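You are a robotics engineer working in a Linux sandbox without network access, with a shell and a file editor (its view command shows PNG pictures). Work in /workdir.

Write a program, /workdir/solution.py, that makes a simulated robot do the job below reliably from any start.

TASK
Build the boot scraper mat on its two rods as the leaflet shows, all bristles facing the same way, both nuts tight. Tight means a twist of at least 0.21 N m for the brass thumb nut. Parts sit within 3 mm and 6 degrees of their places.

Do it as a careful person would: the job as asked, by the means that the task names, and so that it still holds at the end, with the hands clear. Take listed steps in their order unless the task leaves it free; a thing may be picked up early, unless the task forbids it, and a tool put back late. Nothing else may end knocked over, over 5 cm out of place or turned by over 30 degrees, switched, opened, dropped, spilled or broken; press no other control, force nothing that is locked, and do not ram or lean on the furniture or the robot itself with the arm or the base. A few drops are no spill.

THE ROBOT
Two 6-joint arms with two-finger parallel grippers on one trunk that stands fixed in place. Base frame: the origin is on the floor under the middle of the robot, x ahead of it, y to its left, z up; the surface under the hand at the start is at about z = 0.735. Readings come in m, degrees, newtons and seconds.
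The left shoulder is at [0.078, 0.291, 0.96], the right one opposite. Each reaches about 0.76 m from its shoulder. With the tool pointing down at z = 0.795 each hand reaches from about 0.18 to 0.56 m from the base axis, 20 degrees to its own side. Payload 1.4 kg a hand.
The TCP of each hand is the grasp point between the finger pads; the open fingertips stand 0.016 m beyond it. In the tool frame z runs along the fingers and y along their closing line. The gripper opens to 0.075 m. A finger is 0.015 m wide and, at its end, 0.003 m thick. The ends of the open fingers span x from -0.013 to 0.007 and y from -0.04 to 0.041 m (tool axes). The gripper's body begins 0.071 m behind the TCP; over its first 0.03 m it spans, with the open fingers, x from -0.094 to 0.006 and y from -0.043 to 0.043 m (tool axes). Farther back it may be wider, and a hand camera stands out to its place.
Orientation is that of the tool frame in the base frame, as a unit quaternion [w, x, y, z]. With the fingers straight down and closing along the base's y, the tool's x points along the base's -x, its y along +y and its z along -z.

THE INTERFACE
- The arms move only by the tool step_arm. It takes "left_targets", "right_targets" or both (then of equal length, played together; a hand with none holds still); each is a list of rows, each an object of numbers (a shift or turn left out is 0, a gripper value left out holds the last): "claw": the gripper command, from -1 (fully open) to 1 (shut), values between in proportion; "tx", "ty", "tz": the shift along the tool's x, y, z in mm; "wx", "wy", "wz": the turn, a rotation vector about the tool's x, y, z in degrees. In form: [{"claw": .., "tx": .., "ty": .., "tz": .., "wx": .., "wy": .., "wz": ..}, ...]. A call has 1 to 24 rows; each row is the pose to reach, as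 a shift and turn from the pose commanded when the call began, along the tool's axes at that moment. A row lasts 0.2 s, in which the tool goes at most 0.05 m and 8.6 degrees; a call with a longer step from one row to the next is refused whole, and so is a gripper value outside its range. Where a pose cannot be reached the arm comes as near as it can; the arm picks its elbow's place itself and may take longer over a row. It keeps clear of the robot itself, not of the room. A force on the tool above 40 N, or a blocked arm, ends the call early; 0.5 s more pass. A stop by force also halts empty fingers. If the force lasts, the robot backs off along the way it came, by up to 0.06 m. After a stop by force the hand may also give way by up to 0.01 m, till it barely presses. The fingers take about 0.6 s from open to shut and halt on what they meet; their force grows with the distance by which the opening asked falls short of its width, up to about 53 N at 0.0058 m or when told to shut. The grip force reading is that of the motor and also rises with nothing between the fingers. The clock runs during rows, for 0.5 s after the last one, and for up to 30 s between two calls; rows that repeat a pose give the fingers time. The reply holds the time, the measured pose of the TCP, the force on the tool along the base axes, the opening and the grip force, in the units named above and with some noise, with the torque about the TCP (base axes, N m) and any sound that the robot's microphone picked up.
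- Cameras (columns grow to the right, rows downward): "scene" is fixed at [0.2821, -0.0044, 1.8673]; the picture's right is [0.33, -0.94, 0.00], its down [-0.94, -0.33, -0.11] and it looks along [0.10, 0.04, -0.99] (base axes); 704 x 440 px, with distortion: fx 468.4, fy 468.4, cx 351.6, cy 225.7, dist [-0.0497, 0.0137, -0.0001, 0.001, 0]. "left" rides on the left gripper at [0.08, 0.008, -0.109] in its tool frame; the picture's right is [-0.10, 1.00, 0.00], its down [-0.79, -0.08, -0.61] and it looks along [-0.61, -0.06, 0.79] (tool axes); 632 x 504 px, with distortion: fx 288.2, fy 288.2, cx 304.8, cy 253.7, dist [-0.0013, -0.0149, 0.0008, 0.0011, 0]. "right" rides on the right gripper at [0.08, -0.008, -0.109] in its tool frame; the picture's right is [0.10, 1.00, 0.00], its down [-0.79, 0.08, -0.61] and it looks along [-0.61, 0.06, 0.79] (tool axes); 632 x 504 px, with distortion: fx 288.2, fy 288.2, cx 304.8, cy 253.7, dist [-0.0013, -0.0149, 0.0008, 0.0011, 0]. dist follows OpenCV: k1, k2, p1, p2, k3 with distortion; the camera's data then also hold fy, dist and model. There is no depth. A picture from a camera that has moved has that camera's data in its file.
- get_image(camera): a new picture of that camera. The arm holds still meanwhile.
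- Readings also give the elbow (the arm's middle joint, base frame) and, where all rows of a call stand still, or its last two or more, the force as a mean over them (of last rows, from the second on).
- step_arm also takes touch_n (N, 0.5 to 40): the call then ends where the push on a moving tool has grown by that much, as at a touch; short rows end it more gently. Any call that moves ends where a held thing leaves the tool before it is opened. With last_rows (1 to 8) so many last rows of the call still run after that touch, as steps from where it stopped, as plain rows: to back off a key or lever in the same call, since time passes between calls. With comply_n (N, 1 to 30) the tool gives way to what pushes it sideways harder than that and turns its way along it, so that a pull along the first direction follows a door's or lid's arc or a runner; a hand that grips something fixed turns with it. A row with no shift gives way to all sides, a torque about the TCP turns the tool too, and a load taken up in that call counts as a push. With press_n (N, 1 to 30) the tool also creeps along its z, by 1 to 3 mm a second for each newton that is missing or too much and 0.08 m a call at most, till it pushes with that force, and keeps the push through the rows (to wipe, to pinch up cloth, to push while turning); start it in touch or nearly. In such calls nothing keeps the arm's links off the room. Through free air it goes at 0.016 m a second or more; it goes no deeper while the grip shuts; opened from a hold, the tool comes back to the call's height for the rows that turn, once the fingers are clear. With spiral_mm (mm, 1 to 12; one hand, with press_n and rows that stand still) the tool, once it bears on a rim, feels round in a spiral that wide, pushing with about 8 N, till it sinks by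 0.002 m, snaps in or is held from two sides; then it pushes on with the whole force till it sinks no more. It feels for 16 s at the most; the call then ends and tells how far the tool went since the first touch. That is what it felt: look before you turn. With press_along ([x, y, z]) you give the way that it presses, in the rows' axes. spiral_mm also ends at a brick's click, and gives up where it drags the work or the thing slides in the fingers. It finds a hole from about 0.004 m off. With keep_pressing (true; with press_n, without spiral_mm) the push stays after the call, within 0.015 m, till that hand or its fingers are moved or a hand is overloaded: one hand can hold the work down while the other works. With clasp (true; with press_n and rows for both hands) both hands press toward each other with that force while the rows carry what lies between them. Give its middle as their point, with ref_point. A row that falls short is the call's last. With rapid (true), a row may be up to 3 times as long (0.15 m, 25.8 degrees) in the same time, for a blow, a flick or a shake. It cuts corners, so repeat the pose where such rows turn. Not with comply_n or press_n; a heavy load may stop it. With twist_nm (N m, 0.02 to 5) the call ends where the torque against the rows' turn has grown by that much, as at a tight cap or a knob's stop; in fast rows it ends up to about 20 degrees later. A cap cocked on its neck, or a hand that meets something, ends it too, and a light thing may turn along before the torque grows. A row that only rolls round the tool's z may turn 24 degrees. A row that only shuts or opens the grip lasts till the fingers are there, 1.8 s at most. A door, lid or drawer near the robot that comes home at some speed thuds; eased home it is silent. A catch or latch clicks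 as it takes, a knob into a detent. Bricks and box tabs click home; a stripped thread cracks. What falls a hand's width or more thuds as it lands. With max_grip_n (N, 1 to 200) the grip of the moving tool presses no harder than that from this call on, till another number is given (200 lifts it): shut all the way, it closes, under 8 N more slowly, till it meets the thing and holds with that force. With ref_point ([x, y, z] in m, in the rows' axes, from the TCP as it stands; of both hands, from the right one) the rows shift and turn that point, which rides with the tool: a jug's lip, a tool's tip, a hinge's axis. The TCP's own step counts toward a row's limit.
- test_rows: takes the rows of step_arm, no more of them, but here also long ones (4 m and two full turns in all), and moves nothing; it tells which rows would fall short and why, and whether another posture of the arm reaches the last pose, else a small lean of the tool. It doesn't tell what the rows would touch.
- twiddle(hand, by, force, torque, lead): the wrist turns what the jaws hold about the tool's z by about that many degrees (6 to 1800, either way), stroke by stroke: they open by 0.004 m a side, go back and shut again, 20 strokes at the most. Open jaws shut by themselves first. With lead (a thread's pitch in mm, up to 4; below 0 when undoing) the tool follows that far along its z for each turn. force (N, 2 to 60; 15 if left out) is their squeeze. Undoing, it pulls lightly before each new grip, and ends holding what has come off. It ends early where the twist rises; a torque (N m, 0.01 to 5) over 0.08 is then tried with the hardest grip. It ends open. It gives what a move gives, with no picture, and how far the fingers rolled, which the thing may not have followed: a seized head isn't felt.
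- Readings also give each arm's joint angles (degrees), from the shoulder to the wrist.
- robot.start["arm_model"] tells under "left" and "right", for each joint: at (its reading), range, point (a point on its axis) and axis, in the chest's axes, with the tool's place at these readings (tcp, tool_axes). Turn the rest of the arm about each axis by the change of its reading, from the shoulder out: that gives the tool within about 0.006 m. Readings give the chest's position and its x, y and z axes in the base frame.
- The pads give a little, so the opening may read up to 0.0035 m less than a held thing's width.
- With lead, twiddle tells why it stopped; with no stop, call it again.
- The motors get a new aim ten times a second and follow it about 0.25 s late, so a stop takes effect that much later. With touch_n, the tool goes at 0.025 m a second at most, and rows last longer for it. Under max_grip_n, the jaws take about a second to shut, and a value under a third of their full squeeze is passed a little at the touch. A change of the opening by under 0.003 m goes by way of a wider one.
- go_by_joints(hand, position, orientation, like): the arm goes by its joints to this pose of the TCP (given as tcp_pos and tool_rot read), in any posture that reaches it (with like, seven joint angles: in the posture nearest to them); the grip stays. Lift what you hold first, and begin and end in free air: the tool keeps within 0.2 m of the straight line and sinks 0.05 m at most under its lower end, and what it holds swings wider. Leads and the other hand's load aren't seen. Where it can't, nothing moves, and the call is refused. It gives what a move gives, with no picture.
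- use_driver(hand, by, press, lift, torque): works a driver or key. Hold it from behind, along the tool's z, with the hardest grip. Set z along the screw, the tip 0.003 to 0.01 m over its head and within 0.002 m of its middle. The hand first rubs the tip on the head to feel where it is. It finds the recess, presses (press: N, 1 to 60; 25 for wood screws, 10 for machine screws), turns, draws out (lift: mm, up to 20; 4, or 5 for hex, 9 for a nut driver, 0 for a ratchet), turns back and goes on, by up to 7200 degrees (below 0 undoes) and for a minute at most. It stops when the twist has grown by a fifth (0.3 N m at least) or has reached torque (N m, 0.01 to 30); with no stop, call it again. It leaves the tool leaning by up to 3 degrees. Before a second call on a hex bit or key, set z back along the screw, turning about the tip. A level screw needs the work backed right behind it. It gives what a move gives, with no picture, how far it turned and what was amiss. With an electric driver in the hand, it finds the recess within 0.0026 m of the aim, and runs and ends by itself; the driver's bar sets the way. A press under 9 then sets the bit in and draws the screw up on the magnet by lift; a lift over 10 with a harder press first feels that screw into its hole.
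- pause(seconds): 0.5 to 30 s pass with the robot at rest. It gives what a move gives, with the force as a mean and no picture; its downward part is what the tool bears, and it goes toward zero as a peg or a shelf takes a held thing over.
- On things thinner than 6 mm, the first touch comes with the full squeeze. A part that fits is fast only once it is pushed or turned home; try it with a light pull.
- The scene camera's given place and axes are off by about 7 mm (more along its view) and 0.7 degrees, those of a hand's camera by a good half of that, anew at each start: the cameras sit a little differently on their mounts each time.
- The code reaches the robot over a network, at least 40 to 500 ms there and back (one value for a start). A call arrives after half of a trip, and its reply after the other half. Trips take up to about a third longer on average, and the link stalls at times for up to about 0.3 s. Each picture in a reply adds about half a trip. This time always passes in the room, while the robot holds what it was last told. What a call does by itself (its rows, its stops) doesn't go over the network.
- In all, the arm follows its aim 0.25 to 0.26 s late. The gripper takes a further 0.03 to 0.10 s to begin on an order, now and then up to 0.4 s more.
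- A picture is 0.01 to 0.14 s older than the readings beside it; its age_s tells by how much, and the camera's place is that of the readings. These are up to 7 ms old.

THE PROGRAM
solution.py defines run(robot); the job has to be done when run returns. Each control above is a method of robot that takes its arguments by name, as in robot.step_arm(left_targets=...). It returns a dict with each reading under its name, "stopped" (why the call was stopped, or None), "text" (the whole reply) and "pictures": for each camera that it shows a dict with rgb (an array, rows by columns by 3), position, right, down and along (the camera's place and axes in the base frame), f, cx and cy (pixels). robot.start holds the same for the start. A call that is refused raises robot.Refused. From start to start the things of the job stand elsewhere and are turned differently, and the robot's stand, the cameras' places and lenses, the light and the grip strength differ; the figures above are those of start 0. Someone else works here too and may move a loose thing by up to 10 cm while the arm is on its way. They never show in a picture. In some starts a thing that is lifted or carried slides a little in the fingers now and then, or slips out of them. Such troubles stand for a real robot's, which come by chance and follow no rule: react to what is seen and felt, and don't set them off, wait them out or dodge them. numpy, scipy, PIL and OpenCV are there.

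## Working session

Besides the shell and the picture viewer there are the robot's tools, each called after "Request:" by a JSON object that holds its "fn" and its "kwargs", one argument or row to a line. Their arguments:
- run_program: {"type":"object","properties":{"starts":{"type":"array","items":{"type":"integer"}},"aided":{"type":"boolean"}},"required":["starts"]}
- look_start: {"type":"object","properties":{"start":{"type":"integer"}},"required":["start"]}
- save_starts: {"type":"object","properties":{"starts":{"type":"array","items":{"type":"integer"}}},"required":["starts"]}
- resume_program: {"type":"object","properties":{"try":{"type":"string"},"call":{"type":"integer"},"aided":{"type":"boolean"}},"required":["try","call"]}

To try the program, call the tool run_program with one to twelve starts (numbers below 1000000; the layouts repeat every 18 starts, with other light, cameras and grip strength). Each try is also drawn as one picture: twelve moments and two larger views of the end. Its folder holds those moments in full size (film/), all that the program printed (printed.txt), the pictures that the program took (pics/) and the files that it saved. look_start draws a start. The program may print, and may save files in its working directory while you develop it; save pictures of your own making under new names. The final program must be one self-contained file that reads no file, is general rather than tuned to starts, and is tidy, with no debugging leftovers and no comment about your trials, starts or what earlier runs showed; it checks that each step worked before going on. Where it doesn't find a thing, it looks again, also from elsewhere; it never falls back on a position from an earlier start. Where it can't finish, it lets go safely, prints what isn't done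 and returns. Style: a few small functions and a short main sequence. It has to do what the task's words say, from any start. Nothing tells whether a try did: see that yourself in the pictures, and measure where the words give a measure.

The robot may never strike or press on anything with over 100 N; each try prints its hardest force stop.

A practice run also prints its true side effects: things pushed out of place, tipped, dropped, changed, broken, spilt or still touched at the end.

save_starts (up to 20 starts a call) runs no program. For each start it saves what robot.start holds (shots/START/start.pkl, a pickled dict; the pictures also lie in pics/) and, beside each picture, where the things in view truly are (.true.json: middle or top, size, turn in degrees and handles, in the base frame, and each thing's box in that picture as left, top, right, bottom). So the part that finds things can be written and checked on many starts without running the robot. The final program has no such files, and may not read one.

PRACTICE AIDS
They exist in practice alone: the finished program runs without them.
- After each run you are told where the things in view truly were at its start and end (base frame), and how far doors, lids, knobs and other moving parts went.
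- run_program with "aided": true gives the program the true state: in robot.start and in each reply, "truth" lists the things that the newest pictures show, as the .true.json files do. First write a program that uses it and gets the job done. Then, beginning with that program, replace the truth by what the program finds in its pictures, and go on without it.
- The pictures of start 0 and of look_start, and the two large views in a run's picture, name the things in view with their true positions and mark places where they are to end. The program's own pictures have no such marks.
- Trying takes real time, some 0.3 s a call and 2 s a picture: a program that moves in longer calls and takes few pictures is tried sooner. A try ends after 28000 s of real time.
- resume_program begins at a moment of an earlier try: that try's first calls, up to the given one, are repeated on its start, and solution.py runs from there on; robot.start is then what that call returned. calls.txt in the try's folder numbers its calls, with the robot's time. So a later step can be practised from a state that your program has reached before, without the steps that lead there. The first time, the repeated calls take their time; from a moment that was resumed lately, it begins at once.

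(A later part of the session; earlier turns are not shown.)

View /workdir/runs/017_start37/film.png

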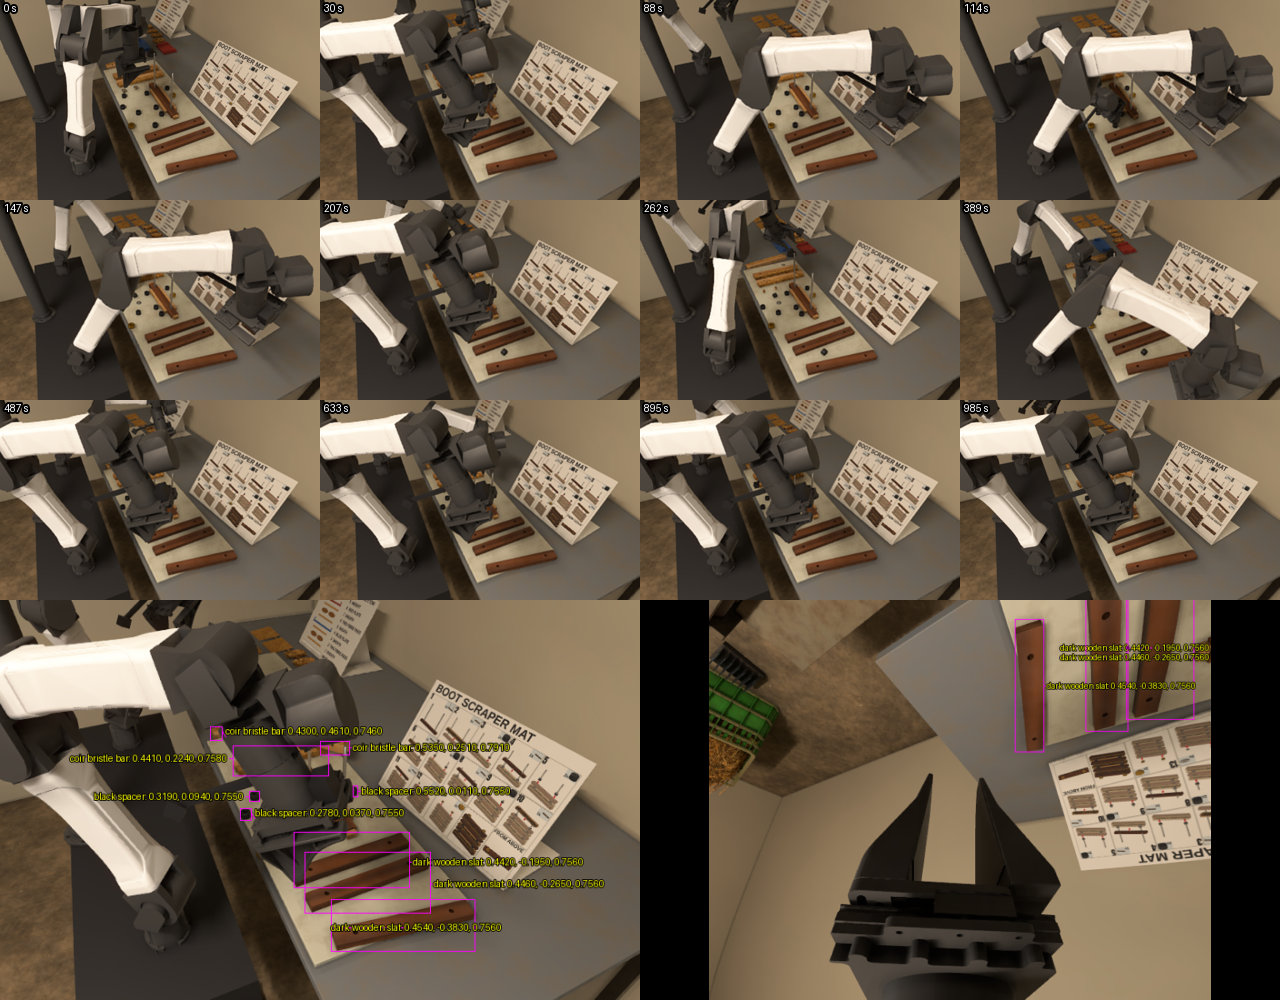

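```bash
cd /workdir && wc -l src/*.py && cat src/a_base.py src/a_debug.py
```

```text
   273 src/a_base.py
    65 src/a_debug.py
   304 src/b_view.py
   107 src/c_model.py
   135 src/d_parts.py
   132 src/e_arm.py
   209 src/f_cell.py
    64 src/g_survey.py
   229 src/h_pick.py
   210 src/i_thread.py
    84 src/j_long.py
    72 src/k_nut.py
   143 src/m_main.py
  2027 total
"""Builds the boot scraper mat on its two rods.

Places are 4x4 poses in the fixture's frame: the origin lies on the board under the middle of the
base slat, x points away from the robot, y to its left, z up. Lengths are metres, angles degrees.
"""
from collections import namedtuple
from contextlib import suppress
from copy import copy
from itertools import product

import cv2
import numpy as np
from numpy.linalg import inv, norm
from scipy.linalg import block_diag
from scipy.optimize import linprog
from scipy.spatial.transform import Rotation

RNG = np.random.default_rng(0)


class Failed(Exception):
    """A step did not work."""


class Lost(Failed):
    """A part is not where it was thought to be."""


# ---------------------------------------------------------------- poses

def shift(x=0.0, y=0.0, z=0.0):
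    pose = np.eye(4)
    pose[:3, 3] = x, y, z
    return pose


def turn(axis, degrees):
    """Turns about axis 0, 1 or 2: one pose for each angle given."""
    angle = np.radians(degrees)
    pose = np.tile(np.eye(4), np.shape(angle) + (1, 1))
    i, j = (axis + 1) % 3, (axis + 2) % 3
    pose[..., i, i] = pose[..., j, j] = np.cos(angle)
    pose[..., j, i], pose[..., i, j] = np.sin(angle), -np.sin(angle)
    return pose


def to_pose(step):
    """Poses from steps: a shift, then a rotation vector."""
    steps = np.array(step, float).reshape(-1, 6)
    poses = np.tile(np.eye(4), (len(steps), 1, 1))
    poses[:, :3, :3], poses[:, :3, 3] = Rotation.from_rotvec(steps[:, 3:], degrees=True).as_matrix(), steps[:, :3]
    return poses.reshape(np.shape(step)[:-1] + (4, 4))


def to_step(pose):
    turns = Rotation.from_matrix(pose[..., :3, :3].reshape(-1, 3, 3)).as_rotvec(degrees=True)
    return np.concatenate([pose[..., :3, 3], turns.reshape(pose.shape[:-2] + (3,))], -1)


def place(pose, points):
    return points @ np.swapaxes(pose[..., :3, :3], -1, -2) + pose[..., None, :3, 3]


def unit(vectors):
    return vectors / (norm(vectors, axis=-1, keepdims=True) + 1e-12)


def heading(pose):
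    return np.degrees(np.arctan2(pose[1, 0], pose[0, 0]))


def pointing(yaw, lean):
    """The tool pointing down, leant forward by lean and turned by yaw; its fingers close level."""
    return turn(2, yaw) @ turn(1, 180.0 - np.asarray(lean))


# ---------------------------------------------------------------- shapes

Box = namedtuple('Box', 'middle half colour')
Round = namedtuple('Round', 'middle radius half colour')
Ridge = namedtuple('Ridge', 'corners outward colour')

TABLE_Z, BOARD_LEVEL = -0.012, 0.747
ROD_Y, ROD_RADIUS, ROD_TOP = 0.095, 0.0039, 0.216
BASE_TOP, PEG_TOP = 0.018, 0.012
BOARD = Box((-0.038, 0.0005, TABLE_Z / 2), (0.1665, 0.3985, -TABLE_Z / 2), 'board')
BASE = Box((0, 0, 0.0086), (0.0179, 0.1347, 0.0086), 'dark')
RAILS = [Box((side * 0.0255, 0, 0.007), (0.0069, 0.0945, 0.007), 'light') for side in (1, -1)]
STOPS = [Box((0, side * 0.1424, 0.007), (0.0128, 0.0064, 0.007), 'light') for side in (1, -1)]
RODS = [Round((0, side * ROD_Y, 0.117), ROD_RADIUS, 0.0985, 'any') for side in (1, -1)]
PEGS = [Round((x, 0.142, PEG_TOP / 2), 0.0068, PEG_TOP / 2, 'light') for x in (-0.155, -0.09)]

Outline = namedtuple('Outline', 'points outward weight colour')


def box_outline(box, eye):
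    """The edges of a box that show from eye; its rims weigh more than its creases."""
    half, eye = np.array(box.half), eye - box.middle
    for axis, *signs in product(range(3), (1, -1), (1, -1)):
        across = [(axis + 1) % 3, (axis + 2) % 3]
        facing = signs * eye[across] > half[across]
        if facing.any():
            count = int(np.clip(half[axis] / 0.005, 2, 30))
            points = np.zeros((count, 3))
            points[:, across] = signs * half[across]
            points[:, axis] = np.linspace(-1, 1, count) * (half[axis] - 0.003)
            outward = unit(np.cross(np.eye(3)[axis], points - eye))
            outward *= np.sign((outward * (points - points * np.eye(3)[axis])).sum(1))[:, None]
            foot = axis != 2 and points[0, 2] < 0
            faint = foot or facing.all() or box.colour == 'coir'
            yield points + box.middle, outward, 0.4 if faint else 1.0, '' if facing.all() else box.colour


def round_outline(body, eye):
    """The rims and flanks of an upright cylinder that show from eye; with no height it is a hole's mouth."""
    eye = eye - body.middle
    angles = np.linspace(0, 2 * np.pi, 32 if body.radius > 0.008 else 16, endpoint=False)
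    radial = np.c_[np.cos(angles), np.sin(angles), 0 * angles]
    near = radial @ eye > body.radius
    for end in (1, -1) if body.half else (1,):
        points = radial * body.radius + [0, 0, end * body.half]
        outward = unit(np.cross(np.cross([0, 0, 1], radial), points - eye))
        open_end = end * eye[2] > body.half
        outward *= np.sign(outward @ [0, 0, end] * ~np.bool_(open_end) + (outward * radial).sum(1) * open_end)[:, None]
        rim = (near != open_end) if body.half else np.full(len(near), open_end)
        yield points[rim] + body.middle, outward[rim], 1.0, body.colour
        if open_end and body.half > 0.004 and body.radius > 0.008:
            yield points[near] + body.middle, outward[near], 0.4, ''
    if body.half > 0.002 and norm(eye[:2]) > body.radius:
        heights = np.linspace(-1, 1, int(np.clip(body.half / 0.0012, 3, 50))) * (body.half - 0.0015)
        for side in (1, -1):
            angle = np.arctan2(eye[1], eye[0]) + side * np.arccos(body.radius / norm(eye[:2]))
            outward = np.tile([np.cos(angle), np.sin(angle), 0], (len(heights), 1))
            yield outward * body.radius + np.outer(heights, [0, 0, 1]) + body.middle, outward, 1.0, body.colour


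def ridge_outline(ridge, eye):
    """A chain of straight edges that always shows."""
    for start, end in zip(ridge.corners, ridge.corners[1:]):
        points = np.linspace(start, end, int(norm(np.subtract(end, start)) / 0.002) + 2)
        outward = unit(np.cross(np.subtract(end, start), points - eye))
        yield points, outward * np.sign(outward @ ridge.outward)[:, None], 1.0, ridge.colour


def outline(shape, eye):
    """Points along the edges of a shape (a list of boxes, rounds and ridges), seen from eye in its own frame."""
    tracers = {Box: box_outline, Round: round_outline, Ridge: ridge_outline}
    edges = [edge for body in shape for edge in tracers[type(body)](body, eye)]
    counts = [len(edge[0]) for edge in edges]
    points, outward, weight, colour = zip(*edges)
    return Outline(np.vstack(points), np.vstack(outward), np.repeat(weight, counts), np.repeat(colour, counts))


def blocks_of(shape, pose=np.eye(4)):
    """A shape's solid bodies, each as a pose, half sizes and a radius by which it is wider all round."""
    return [(pose @ shift(*body.middle), np.array(body.half), 0.0) if isinstance(body, Box) else
            (pose @ shift(*body.middle), np.array([0, 0, body.half]), body.radius)
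            for body in shape if not isinstance(body, Ridge) and body.half]


def gap_to_blocks(balls, blocks):
    """For each set of balls, the least distance to the blocks, up to 0.06 m."""
    flat = balls.reshape(-1, 4)
    gaps = np.full(len(flat), 0.06)
    low, high = flat[:, :3].T - flat[:, 3] - 0.06, flat[:, :3].T + flat[:, 3] + 0.06
    for pose, half, radius in blocks:
        reach = abs(pose[:3, :3]) @ half + radius
        near = np.flatnonzero(low[2] < pose[2, 3] + reach[2])
        for axis in (0, 1):
            near = near[(low[axis, near] < pose[axis, 3] + reach[axis]) & (high[axis, near] > pose[axis, 3] - reach[axis])]
        x, y, z = np.maximum(abs((flat[near, :3] - pose[:3, 3]) @ pose[:3, :3]) - half, 0).T
        gaps[near] = np.minimum(gaps[near], np.hypot(np.maximum(np.hypot(x, y) - radius, 0), z) - flat[near, 3])
    return gaps.reshape(balls.shape[:-1]).min(-1)


def gap_to_balls(balls, others):
    """For each set of balls, the least distance to the other balls."""
    balls, others = balls.astype(np.float32), others.astype(np.float32)
    squares = (balls[..., :3] ** 2).sum(-1)[..., None] + (others[..., :3] ** 2).sum(-1)[..., None, :]
    apart = np.sqrt(abs(squares - 2 * balls[..., :3] @ np.swapaxes(others[..., :3], -1, -2)))
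    return ((apart - others[..., None, :, 3]).min(-1) - balls[..., 3]).min(-1)


def place_balls(pose, balls):
    centres = place(pose, balls[:, :3])
    return np.concatenate([centres, np.broadcast_to(balls[:, 3:], centres.shape[:-1] + (1,))], -1)


# ---------------------------------------------------------------- the arm's build

READ_ZERO = np.array([0, 0, 90, 0, 90, 0])
READ_RANGE = np.array([[-148, -70, 27, -88, 2, -118], [173, 118, 175, 88, 178, 118]])
UPPER_ARM, FOREARM, WRIST = 0.264, (0.245, 0.06), 0.074
FLANGE = turn(1, 90) @ shift(0.044, 0, 0.1664)
FINGERTIP, FULL_OPENING = 0.016, 0.075
LINKS = ((2, shift()), (1, shift(0.02)), (1, shift(z=UPPER_ARM)), (1, shift(FOREARM[0], 0, FOREARM[1])),
         (2, shift(WRIST)), (0, shift()))


def link_frames(joints):
    """The frames of the six links and of the tool, from the foot of the arm."""
    frames, pose = [], np.eye(4)
    for k, (axis, offset) in enumerate(LINKS):
        pose = pose @ offset @ turn(axis, joints[..., k])
        frames.append(pose)
    return frames + [pose @ FLANGE]


def solve_joints(tool):
    """The joint angles, elbow up, for tool poses from the foot of the arm; NaN where out of reach."""
    hand = tool @ inv(FLANGE)
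    swing = np.degrees(np.arctan2(hand[..., 1, 3], hand[..., 0, 3]))
    hand = turn(2, -swing) @ hand
    pitch = np.arctan2(-hand[..., 2, 0], hand[..., 0, 0])
    out, up = hand[..., 0, 3] - 0.02 - WRIST * np.cos(pitch), hand[..., 2, 3] + WRIST * np.sin(pitch)
    forearm = np.hypot(*FOREARM)
    bend = (out ** 2 + up ** 2 - UPPER_ARM ** 2 - forearm ** 2) / (2 * UPPER_ARM * forearm)
    bend = np.arccos(np.where(abs(bend) < 1, bend, np.nan))
    shoulder = np.degrees(np.arctan2(out, up) - np.arctan2(forearm * np.sin(bend), UPPER_ARM + forearm * np.cos(bend)))
    elbow = np.degrees(bend + np.arctan2(FOREARM[1], FOREARM[0])) - 90
    wrist = (np.degrees(pitch) - shoulder - elbow + 180) % 360 - 180
    yaw = np.degrees(np.arcsin(np.clip(hand[..., 1, 0], -1, 1)))
    rolled = turn(2, -yaw) @ turn(1, -np.degrees(pitch)) @ hand
    roll = np.degrees(np.arctan2(rolled[..., 2, 1], rolled[..., 1, 1]))
    return np.stack([swing, shoulder, elbow, wrist, yaw, roll], -1)


def gravity_torques(joints):
    """Roughly what the arm's own weight puts on each joint, in N m."""
    frames = link_frames(joints)
    masses = ((1, (0, 0, 0.13), 1.5), (2, (0.12, 0, 0.05), 1.0), (3, (0.05, 0, 0.02), 0.5), (5, (0.05, 0, 0), 1.0))
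    torques = np.zeros(np.shape(joints))
    for (k, (axis, _)), (link, centre, mass) in product(enumerate(LINKS), masses):
        if link >= k:
            lever = (frames[link] @ np.r_[centre, 1])[..., :3] - frames[k][..., :3, 3]
            torques[..., k] += (np.cross(lever, [0, 0, -9.8 * mass]) * frames[k][..., :3, axis]).sum(-1)
    return torques


def beads(start, end, radius, count=None):
    """Balls (x, y, z, radius) in a row."""
    count = count or int(norm(np.subtract(end, start)) / (1.2 * radius)) + 2
    return np.c_[np.linspace(start, end, count), np.full(count, radius)]


HAND_BODY = np.vstack([beads((-0.044, 0, -0.105), (-0.044, 0, -0.19), 0.031), beads((-0.01, 0, -0.118), (0.07, 0, -0.118), 0.007),
                       [0.087, 0, -0.118, 0.018], beads((-0.082, -0.01, -0.095), (-0.082, 0.01, -0.095), 0.016)]
                      + [beads((-0.084, y, -0.073), (-0.005, y, -0.073), 0.014) for y in (-0.031, -0.01, 0.01, 0.031)])


def hand_balls(opening):
    """Balls that fill the gripper, with its camera and its fingers, in the tool's frame."""
    balls = [HAND_BODY]
    rows = ((0.0145, -0.005, 0.0015), (0.011, -0.009, 0.002), (0.006, -0.014, 0.0025), (0, -0.02, 0.003),
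            (-0.008, -0.028, 0.0038), (-0.018, -0.038, 0.005), (-0.031, -0.053, 0.008), (-0.048, -0.096, 0.0125))
    for side, (z, back, radius) in product((1, -1), rows):
        y = side * (opening / 2 + radius)
        balls.append(beads((back + radius, y, z), (0.007 - radius, y, z), radius, 5 if z > -0.005 else 6))
    return np.vstack(balls)


LINK_BALLS = {1: beads((0, 0, 0.035), (0, 0, UPPER_ARM), 0.042, 7),
              2: np.vstack([beads((0, 0, 0), (0.04, 0, 0.05), 0.048), beads((0.08, 0, 0.06), (0.245, 0, 0.06), 0.038)]),
              3: np.vstack([beads((0, 0, 0), (0.03, 0, 0.02), 0.04), beads((WRIST, 0, 0.05), (WRIST, 0, 0.07), 0.034)])}


def finger_edges(opening):
    """The rims of the two fingers as the hand's own camera sees them, in the tool's frame."""
    outer = np.array([(7, 2.3, 12), (7, 5.9, -8), (7, 10.1, -20), (7, 19.7, -45)]) / 1000
    inner = np.array([(-6.3, 0, 14.2), (-16, 0, 4), (-23, 0, -6), (-34.5, 0, -25)]) / 1000
    tip = np.array([(7, 1.6, 13.6), (7, 0.2, 13.6)]) / 1000
    return [Ridge((corners + [0, opening / 2, 0]) * [1, side, 1], np.multiply(outward, [1, side, 1]), 'black')
            for side in (1, -1) for corners, outward in ((outer, (0, 1, 0)), (inner, (0, -1, 0)), (tip, (0, 0, 1)))]


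import pickle, time, os
np.set_printoptions(suppress=True, linewidth=220, precision=4, legacy='1.25')
LOGF = open('debug.txt', 'w') if __name__ != 'dev' else None
SENDS = open('sends.pkl', 'wb') if __name__ != 'dev' else None
STATE = dict(t=0, n=0, calls=0, t0=time.time())
MM = np.array([1e3, 1e3, 1e3, 1, 1, 1])
def STEP(pose): return (to_step(pose) * MM).round(1)
def DEBUG(*a):
    if LOGF is not None or STATE.get('loud'): print('[%d %.0fs c%.0f]' % (STATE['calls'], STATE['t'], time.process_time()), *a, file=LOGF, flush=True)
def TRACE(arm, batch, options, reply):
    if LOGF is None: return
    STATE['t'] = reply['t']
    extra = [l for l in reply['text'].split('\n') if not l.startswith(('t:', 'left_', 'right_', 'chest', 'left joints allow', 'right joints allow'))]
    DEBUG('   send', arm.name[0], len(batch), options or '', 'err', ((link_frames(arm.read)[-1] - link_frames(batch[-1])[-1])[:3, 3] * 1e3).round(1),
          'F', reply[arm.name + '_contact_force'], 'M', reply[arm.name + '_moment'], 'w', arm.opening, reply['stopped'] or '', *extra)
    pickle.dump((STATE['calls'], arm.name, np.array(batch), arm.read, arm.joints, options, {k: v for k, v in reply.items() if k not in ('pictures', 'truth')}, arm.load and arm.load.kind.name), SENDS); SENDS.flush()
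def SHOW(tag, views, shape, pose, zoom=None):
    if LOGF is None: return
    STATE['n'] += 1; ims = []
    for view in views:
        k = 1.5 if zoom is None else 4
        im = cv2.resize(view.picture['rgb'], None, fx=k, fy=k, interpolation=cv2.INTER_CUBIC)
        for u, v in (view.project(place(pose, view.edges(shape, pose)[0].points)) + .5) * k - .5:
            cv2.circle(im, (int(round(u * 16)), int(round(v * 16))), 14 if zoom is None or zoom < .1 else 30, (0, 255, 0), -1, cv2.LINE_AA, 4)
        if zoom is not None:
            u, v = np.clip(view.project(pose[:3, 3]) * k, 0, im.shape[1::-1]).astype(int); r = int(np.clip(zoom * k * 288 / norm(view.eye - pose[:3, 3]), 20, 1200))
            im = cv2.warpAffine(im, np.array([[1., 0, r - u], [0, 1, r - v]]), (2 * r, 2 * r))
            im = cv2.resize(im, (600, 600), interpolation=cv2.INTER_AREA)
        ims.append(im[::-1, ::-1, ::-1])
    name = 'v%03d_%d_%s.jpg' % (STATE['n'], STATE['calls'], tag); cv2.imwrite(name, np.hstack(ims)); DEBUG('   show', name)
def DUMP(name, data):
    if LOGF is not None: pickle.dump(data, open(name + '.pkl', 'wb'))
def VIEWS(tag, views, *more):
    DUMP('w%d_%s' % (STATE['calls'], tag), ([(v.picture, v.pose, v.white, v.balls, v.blocks, v.spread) for v in views], *more))
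class COUNTED:
    def __init__(self, robot): self.robot, self.start, self.Refused = robot, robot.start, robot.Refused
    def __getattr__(self, name):
        def call(**k):
            STATE['calls'] += 1
            return getattr(self.robot, name)(**k)
        return call
def CHECKPOINT(cell, tag=''):
    if LOGF is None: return
    cell.arms[0].send(np.array([cell.arms[0].aim]))
    DEBUG('CHECKPOINT', STATE['calls'], tag)
    DUMP('state%d' % STATE['calls'], dict(calls=STATE['calls'], cell={k: v for k, v in cell.__dict__.items() if k not in ('robot', 'parts', 'arms')},
        models=[arm.model.__dict__ | {'sightings': [tuple(s) for s in arm.model.sightings]} for arm in cell.arms],
        arms=[{k: v for k, v in a.__dict__.items() if k not in ('robot', 'model', 'other', 'load', 'reply', 'view')} for a in cell.arms],
        pictures={a.name: a.view.picture for a in cell.arms}, loads=[cell.parts.index(a.load) if a.load else None for a in cell.arms],
        parts=[p.__dict__ | {'kind': p.kind.name} for p in cell.parts]))
def RESTORE(robot, path):
    state = pickle.load(open(path, 'rb')); now = robot.start
    robot.start = pickle.load(open('/workdir/shots/0/start.pkl', 'rb'))
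    cell = Cell(robot); robot.start = now
    cell.__dict__.update(state['cell']); STATE['calls'] = state['calls']
    for p in state['parts']:
        part = Part(next(k for k in KINDS if k.name == p['kind']), p['pose']); part.__dict__.update({k: v for k, v in p.items() if k != 'kind'}); cell.parts.append(part)
    for arm, model, data, load in zip(cell.arms, state['models'], state['arms'], state['loads']):
        arm.model.__dict__.update(model); arm.model.sightings = [Sighting(*s) for s in model['sightings']]
        arm.__dict__.update(data); arm.load = None if load is None else cell.parts[load]
        if LOGF is not None: arm.note(now)
        arm.view = View(state['pictures'][arm.name], np.eye(4), arm.white)
    return cell
```

```bash
cd /workdir && cat src/e_arm.py src/f_cell.py
```

```text
# ---------------------------------------------------------------- moving an arm

ROW_KEYS = ('tx', 'ty', 'tz', 'wx', 'wy', 'wz')
FRICTION = np.array([0.2, 0.4, 0.48, 0.35, 0.4, 0.27])
NOTHING = np.zeros((0, 4))


def paced(waypoints, metres, degrees):
    """Joint angles along a path, so close that the tool goes and turns no more than given between them."""
    rows = []
    for start, end in zip(waypoints, waypoints[1:]):
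        fine = np.linspace(start, end, 41)
        tools = link_frames(fine)[-1]
        steps = to_step(inv(tools[:-1]) @ tools[1:])
        cost = np.max([norm(steps[:, :3], axis=1) / metres, norm(steps[:, 3:], axis=1) / degrees,
                       abs(np.diff(fine, axis=0)).max(1) / (1.3 * degrees)], axis=0) + 1e-9
        cost = np.r_[0, np.cumsum(cost)]
        shares = np.interp(np.linspace(0, cost[-1], int(cost[-1]) + 2)[1:], cost, np.linspace(0, 1, 41))
        rows.extend(start + np.outer(shares, end - start))
    return np.array(rows)


def between(start, end, count):
    """Poses on the straight way from start to end."""
    return start @ to_pose(np.outer(np.linspace(0, 1, count), to_step(inv(start) @ end)))


class Arm:
    """One arm. Joint angles are true ones, apart from those named read and aim."""

    def __init__(self, robot, name):
        self.robot, self.name, self.model = robot, name, Model(name, robot.start)
        self.other = self.white = self.view = self.load = self.hold = self.width = None
        self.claw, self.sag, self.adrift = -1.0, np.zeros(6), False
        self.note(robot.start)
        self.aim = self.read

    def note(self, reply):
        self.read = solve_joints(inv(self.model.foot) @ read_pose(reply, self.name))
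        self.opening = reply[self.name + '_grip_width']
        self.reply = reply
        if self.load:
            self.load.pose = self.tool @ self.hold

    @property
    def joints(self):
        return self.read + self.model.error(self.read)

    @property
    def tool(self):
        return self.model.tool(self.joints)

    def balls(self, joints=None, opening=None, cargo=None):
        """The balls that fill the links, and those that fill the hand with its cargo."""
        frames = [self.model.stand @ frame for frame in link_frames(self.joints if joints is None else joints)]
        hand = hand_balls(self.opening if opening is None else opening)
        hand = hand if cargo is None else np.vstack([hand, cargo])
        links = np.concatenate([place_balls(frames[k], balls) for k, balls in LINK_BALLS.items()], -2)
        return links, place_balls(frames[-1], hand)

    def cargo(self):
        """The balls of what it holds, in the tool's frame."""
        return place_balls(self.hold, self.load.balls()) if self.load else NOTHING

    def send(self, aims, **options):
        """Plays rows, given as joint angles to be read; tells why the arm stopped early, if it did."""
        for first in range(0, len(aims), 24):
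            batch = aims[first:first + 24]
            steps = to_step(inv(link_frames(self.aim)[-1]) @ link_frames(batch)[-1]) * [1000, 1000, 1000, 1, 1, 1]
            rows = [dict(zip(ROW_KEYS, step), claw=self.claw) for step in steps.tolist()]
            reply = self.robot.step_arm(**{self.name + '_targets': rows}, **options)
            self.note(reply)
            self.other.note(reply)
            stopped = reply['stopped'] or ('a row fell short' if 'out of reach' in reply['text'] else None)
            self.aim, self.adrift = (self.read, True) if stopped else (batch[-1], self.adrift)
            TRACE(self, batch, options, reply)
            if self.load and self.opening < self.width - 0.008:
                part, self.load = self.load, None
                raise (Failed if part.at_rods() else Lost)(f'a {part.kind.name} slipped out of the {self.name} hand')
            if stopped:
                return stopped
        return None

    def anchor(self):
        """After a stop, the robot's command is known only roughly; this sets it to the pose that is read."""
        if self.adrift:
            position, orientation, joints = (list(self.reply[self.name + key]) for key in ('_tcp_pos', '_tool_rot', '_joint angles'))
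            with suppress(self.robot.Refused):
                reply = self.robot.go_by_joints(hand=self.name, position=position, orientation=orientation, like=joints)
                self.aim, self.adrift = self.read, False
                self.note(reply)
                DEBUG('anchor', self.name, (self.read - self.aim).round(2), reply['stopped'])

    def follow(self, waypoints, metres=0.035, degrees=6.5, **options):
        """Goes by the joints through the waypoints, aiming ahead of each joint by the angle that its friction takes."""
        waypoints = np.atleast_2d(waypoints)
        if np.isnan(waypoints).any():
            raise Failed(f'the {self.name} arm does not reach that far')
        reads = np.vstack([self.read, paced([self.read, *self.model.reading(waypoints)], metres, degrees)])
        if abs(reads[-1] - reads[-2]).max() > 1.5:
            reads = np.vstack([reads[:-1], reads[-2] + np.outer([0.6, 0.9, 1], reads[-1] - reads[-2])])
        aims, behind = [self.aim], self.read
        for read in reads[1:]:
            behind = np.clip(behind, read - 0.08, read + 0.08)
            aims.append(read + self.sag + FRICTION * (read - behind) / 0.08)
        return self.send(paced(aims, 0.048, 8.3), **options)

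    def settle(self, waypoints, within=0.0015, **options):
        """Goes to a place in free air and corrects until the fingers are within that distance of it."""
        goal = np.atleast_2d(waypoints)[-1]
        spots = np.vstack([np.zeros((1, 4)), self.cargo()])[:, :3]
        for _ in range(8):
            stopped = self.follow(waypoints, **options)
            if stopped:
                return stopped
            self.sag, waypoints = self.sag + (0.3 if self.load and self.load.kind.long else 0.1) * (goal - self.joints), goal
            miss = (place(self.tool, spots) - place(self.model.tool(goal), spots)) * [1, 1, 0.5]
            DEBUG('   settle', (abs(miss).max(0) * [1e3, 1e3, 2e3]).round(1), (self.joints - goal).round(2))
            if norm(miss, axis=1).max() < within:
                break
        return None

    def way_to(self, tool, start=None):
        """The joint angles along the straight way to a tool pose."""
        start = self.tool if start is None else start
        return self.model.solve(between(start, tool, int(norm((tool - start)[:3, 3]) / 0.015) + 3)[1:])

    def open(self, opening, **options):
        self.claw = float(np.clip(1 - 2 * opening / FULL_OPENING, -1, 1))
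        self.send(np.array([self.aim]), **options)


# ---------------------------------------------------------------- the cell: both arms and what stands round them

Shot = namedtuple('Shot', 'arm picture read opening other_read other_opening')

FIXTURE = [BOARD] + CRADLE + RODS
FURNITURE = [Box((0, 0, TABLE_Z - 0.2), (1, 1.5, 0.2), ''), Box((0.455, 0, 0), (0.3, 1.5, 0.05), ''),
             Box((0.475, 0, 0), (0.3, 1.5, 0.26), '')]
ROBOT = [Box((0.047, 0, 0.83), (0.123, 0.46, 0.033), ''), Box((-0.04, 0, 1.0), (0.08, 0.07, 1.0), '')]
ROBOT_BALLS = np.array([[0.06, y, 0.925, 0.055] for y in (0.3, -0.3)])
PARKED = np.array([35, -25, 15, 75, 0, 0])


def stack_to(height, margin=0.0):
    """The room that the stack takes up to that height."""
    return Box((-0.005, 0, height / 2), (0.023 + margin, 0.135 + margin, height / 2), '')


def thinned(count, most):
    """Some ranks below count: all of the first ones, ever fewer of the later ones."""
    return np.unique(np.geomspace(1, count, most).astype(int)) - 1 if count else []


def connect(start, goal, advance, somewhere):
    """A free path, found by growing two trees toward random places and toward each other; or None."""
    def grow(tree, target):
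        path = min(tree, key=lambda path: norm(path[-1] - target))
        tree.append(path + [advance(path[-1], target)])
        return tree[-1]

    trees = [[start]], [[goal]]
    for k in range(400):
        one = grow(trees[k % 2], somewhere()) if k else [start]
        two = grow(trees[1 - k % 2], one[-1])
        if (one[-1] == two[-1]).all():
            return (one + two[-2::-1])[::-1 if k % 2 else 1]
    return None


def shortened(path, advance):
    """The path with its corners cut where that is free."""
    for _ in range(40 * (len(path) > 2)):
        first, last = np.sort(RNG.choice(len(path) - 1, 2, replace=len(path) < 3))
        start, end = (path[k] + np.clip(RNG.uniform(-0.5, 1.5), 0, 1) * (path[k + 1] - path[k]) for k in (first, last))
        if first < last and (advance(start, end) == end).all():
            path = path[:first + 1] + [start, end] + path[last + 1:]
            path = [point for point, before in zip(path, [np.inf] + path) if norm(point - before) > 1e-6]


class Cell:
    def __init__(self, robot):
        self.robot, self.parts, self.mishaps = robot, [], 0
        self.arms = left, right = Arm(robot, 'left'), Arm(robot, 'right')
        left.other, right.other = right, left
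        self.keep_out = [Box((0, 0, 0), (1.5, 1.5, ROD_TOP + 0.02), '')]

    def loose(self, kind):
        return [part for part in self.parts if part.kind is kind and not part.placed]

    def lying(self, kind):
        return [part for part in self.loose(kind) if not (part.at_rods() or self.holder(part))]

    def ready(self, kind):
        return [part for part in self.lying(kind) if not part.fallen()]

    def holder(self, part):
        return next((arm for arm in self.arms if arm.load is part), None)

    def part_blocks(self, *without):
        return [block for part in self.parts if part not in without and not self.holder(part) for block in part.blocks()]

    def gaps(self, arm, joints, opening=None, cargo=None, without=(), alone=False):
        """For each set of joint angles, the least distance from the arm and its cargo to anything else."""
        links, hand = arm.balls(joints, opening, arm.cargo() if cargo is None else cargo)
        room = blocks_of(FIXTURE + PEGS + FURNITURE) + blocks_of(ROBOT, arm.model.base) + self.part_blocks(*without)
        whole = np.concatenate([links, hand], -2)
        as_read = place_balls(arm.model.foot @ link_frames(joints - arm.model.terms[OFFSETS])[-1], HAND_BODY)
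        own = np.min([gap_to_balls(hand, links[:, :7]), gap_to_balls(hand, place_balls(arm.model.base, ROBOT_BALLS)),
                      gap_to_blocks(as_read, blocks_of(ROBOT))], axis=0)
        gaps = np.min([gap_to_blocks(whole, room), gap_to_blocks(hand, blocks_of(self.keep_out)), own - 0.005], axis=0)
        if not alone:
            gaps = np.minimum(gaps, gap_to_balls(whole, np.vstack(arm.other.balls(cargo=arm.other.cargo()))) - 0.012)
        ahead = place(inv(arm.model.stand), links[:, -1, :3])
        folded = (ahead[:, :2] * np.c_[np.cos(np.radians(joints[:, 0])), np.sin(np.radians(joints[:, 0]))]).sum(1) < 0.08
        return np.where(folded, -1, gaps)

    def route(self, arm, goal, margin=0.018, **options):
        """Waypoints by which the arm gets to the goal clear of everything, or None."""
        ends = np.array([arm.joints, goal])
        end_gaps = self.gaps(arm, ends, **options)

        def advance(start, end):
            joints = np.linspace(start, end, int(abs(end - start).max() / 2.5) + 2)
            relaxed = (end_gaps - 0.001 + 0.0008 * abs(joints[:, None] - ends).max(2)).min(1)
            blocked = (self.gaps(arm, joints, **options) < np.minimum(margin, relaxed))[1:]
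            return joints[max(blocked.argmax() - 1, 0)] if blocked.any() else end

        def somewhere():
            nodes = ends[0] + np.clip(RNG.uniform(-0.3, 1.3, (50, 1)), 0, 1) * (ends[1] - ends[0]) + RNG.normal(0, RNG.uniform(5, 40), (50, 6))
            return nodes[(arm.model.room(nodes) > 4).argmax()]

        path = connect(*ends, advance, somewhere) if arm.model.room(goal) > 0 and end_gaps[1] > 0 else None
        return None if path is None else shortened(path, advance)[1:]

    def travel(self, arm, goal, settle=False, **options):
        """Takes the arm to the goal, parking the other one if that is in the way."""
        path = self.route(arm, goal, **options) if self.gaps(arm, goal[None], **options) >= self.gaps(
            arm, goal[None], alone=True, **options).clip(max=0.012) else None
        if path is None and not arm.other.load:
            self.park(arm.other)
            path = self.route(arm, goal, **options)
        if path is None:
            raise Failed(f'no free way for the {arm.name} arm')
        self.drive(arm, path, settle)

    def drive(self, arm, path, settle=False):
        arm.anchor()
        arm.sag = np.zeros(6)
        stopped = arm.settle(path, 0.003) if settle else arm.follow(path)
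        if stopped:
            raise Failed(f'the {arm.name} arm was stopped: {stopped}')

    def make_room(self, arm, joints):
        """Parks the other arm if it would be near the arm at any of these joint angles."""
        if gap_to_balls(np.concatenate(arm.balls(joints, cargo=arm.cargo()), -2), np.vstack(arm.other.balls())).min() < 0.03:
            self.park(arm.other)

    def park(self, arm):
        goal = PARKED * [arm.model.side, 1, 1, 1, 1, 1]
        path = self.route(arm, goal) if abs(arm.joints - goal).max() > 8 else None
        if path is not None:
            self.drive(arm, path)

    # ------------------------------------------------------------ looking

    def landmarks(self):
        return FIXTURE + [body._replace(middle=part.pose[:3, 3] + body.middle)
                          for part in self.parts if part.placed for body in part.kind.shape if body.half]

    def screens(self, *without):
        """What may hide a part from a camera, apart from the arms."""
        return blocks_of(CRADLE + RODS) + [block for part in self.parts if part not in without for block in part.blocks()]

    def snap(self, arm):
        """A view from the arm's camera, posed as the arm's model expects it."""
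        picture = self.robot.get_image(camera=arm.name)['pictures'][arm.name]
        read = solve_joints(inv(arm.model.foot) @ given_pose(picture) @ inv(arm.model.given_lens))
        arm.view = self.view_of(Shot(arm, picture, read, arm.opening, arm.other.read, arm.other.opening))
        return arm.view

    def view_of(self, shot):
        arm, other = shot.arm, shot.arm.other
        own = np.vstack(arm.balls(shot.read + arm.model.error(shot.read), shot.opening))
        others = np.vstack(other.balls(shot.other_read + other.model.error(shot.other_read), shot.other_opening)) + [0, 0, 0, 0.0005]
        pose, spread, _ = arm.model.expect(shot.read)
        view = View(shot.picture, pose, arm.white, np.vstack([own, others]), blocks_of(ROBOT, arm.model.base))
        return view.but(spread=spread, shot=shot)

    def fix(self, view, learn=True):
        """The view with its camera's pose corrected by the fixture's edges in it."""
        arm = view.shot.arm
        screened = view.behind([block for part in self.parts if not part.placed for block in part.blocks()]).but(spread=EXACT)
        widths, attempts = ((8, 5, 3, 2), 10) if len(arm.model.sightings) < 5 else ((3, 2), 2)
        fit = locate([screened], self.landmarks(), np.eye(4), view.spread, widths, attempts)
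        if fit.support < 0.55 and fit.shown[0] > 30:
            fit = best_fit([fit, locate([screened], self.landmarks(), np.eye(4), 3 * view.spread, (8, 5, 3, 2), 4)])
        DEBUG('fix', arm.name, round(fit.support, 2), round(fit.contrast, 2), fit.shown.round(), STEP(fit.pose), 'sd', (norm(fit.spread, axis=1) * MM).round(1))
        SHOW('fix', [screened], self.landmarks(), fit.pose) if fit.support < 0.6 else None
        if fit.support > 0.6 and learn:
            arm.model.learn(view.shot.read, view.pose, fit)
            view = self.view_of(view.shot).but(pose=view.pose)
        if fit.support > 0.4:
            return view.corrected(fit, 0.0003 if fit.support > 0.5 else 0.0008)
        return view.but(spread=2 * view.spread)

    def look(self, arm):
        return self.fix(self.snap(arm))

    def viewpoints(self, arm, target, near, far):
        """Joint angles that bring the target into the open half of the picture, and the cameras' poses there."""
        count = 8000
        tools = pointing(RNG.uniform(-120, 120, count), RNG.uniform(-30, 70, count)) @ turn(2, RNG.uniform(-100, 100, count))
        spots = unit(RNG.uniform((-0.45, -0.55, 1), (0.45, -0.25, 1), (count, 3))) * RNG.uniform(near, far, (count, 1))
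        tools[:, :3, 3] = target - (tools[:, :3, :3] @ place(arm.model.mount, spots)[..., None])[..., 0]
        joints = arm.model.solve(tools)
        usable = arm.model.room(joints) > 7
        return joints[usable], tools[usable] @ arm.model.mount

    def first_free(self, arm, joints, merits, margin):
        """The best of the joint angles that are clear of everything, or None."""
        ranked = joints[np.argsort(-merits)[:900]]
        for first in range(0, len(ranked), 100):
            free = ranked[first:first + 100][self.gaps(arm, ranked[first:first + 100]) > margin]
            if len(free):
                return free[0]
        return None

    def look_down(self, arm, target, near=0.3, far=0.48):
        """Yields a view of the target, if one can be had: from steeply above, in a posture unlike the earlier ones."""
        joints, cameras = self.viewpoints(arm, target, near, far)
        earlier = np.array([sighting.read for sighting in arm.model.sightings] + [arm.read])
        merits = unit(cameras[:, :3, 3] - target)[:, 2] + 0.003 * norm(joints[:, None] - earlier, axis=2).min(1).clip(max=60)
        goal = self.first_free(arm, joints, merits - 0.001 * norm(joints - arm.joints, axis=1), 0.025)
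        if goal is not None:
            with suppress(Failed):
                self.travel(arm, goal)
                yield self.look(arm)
```

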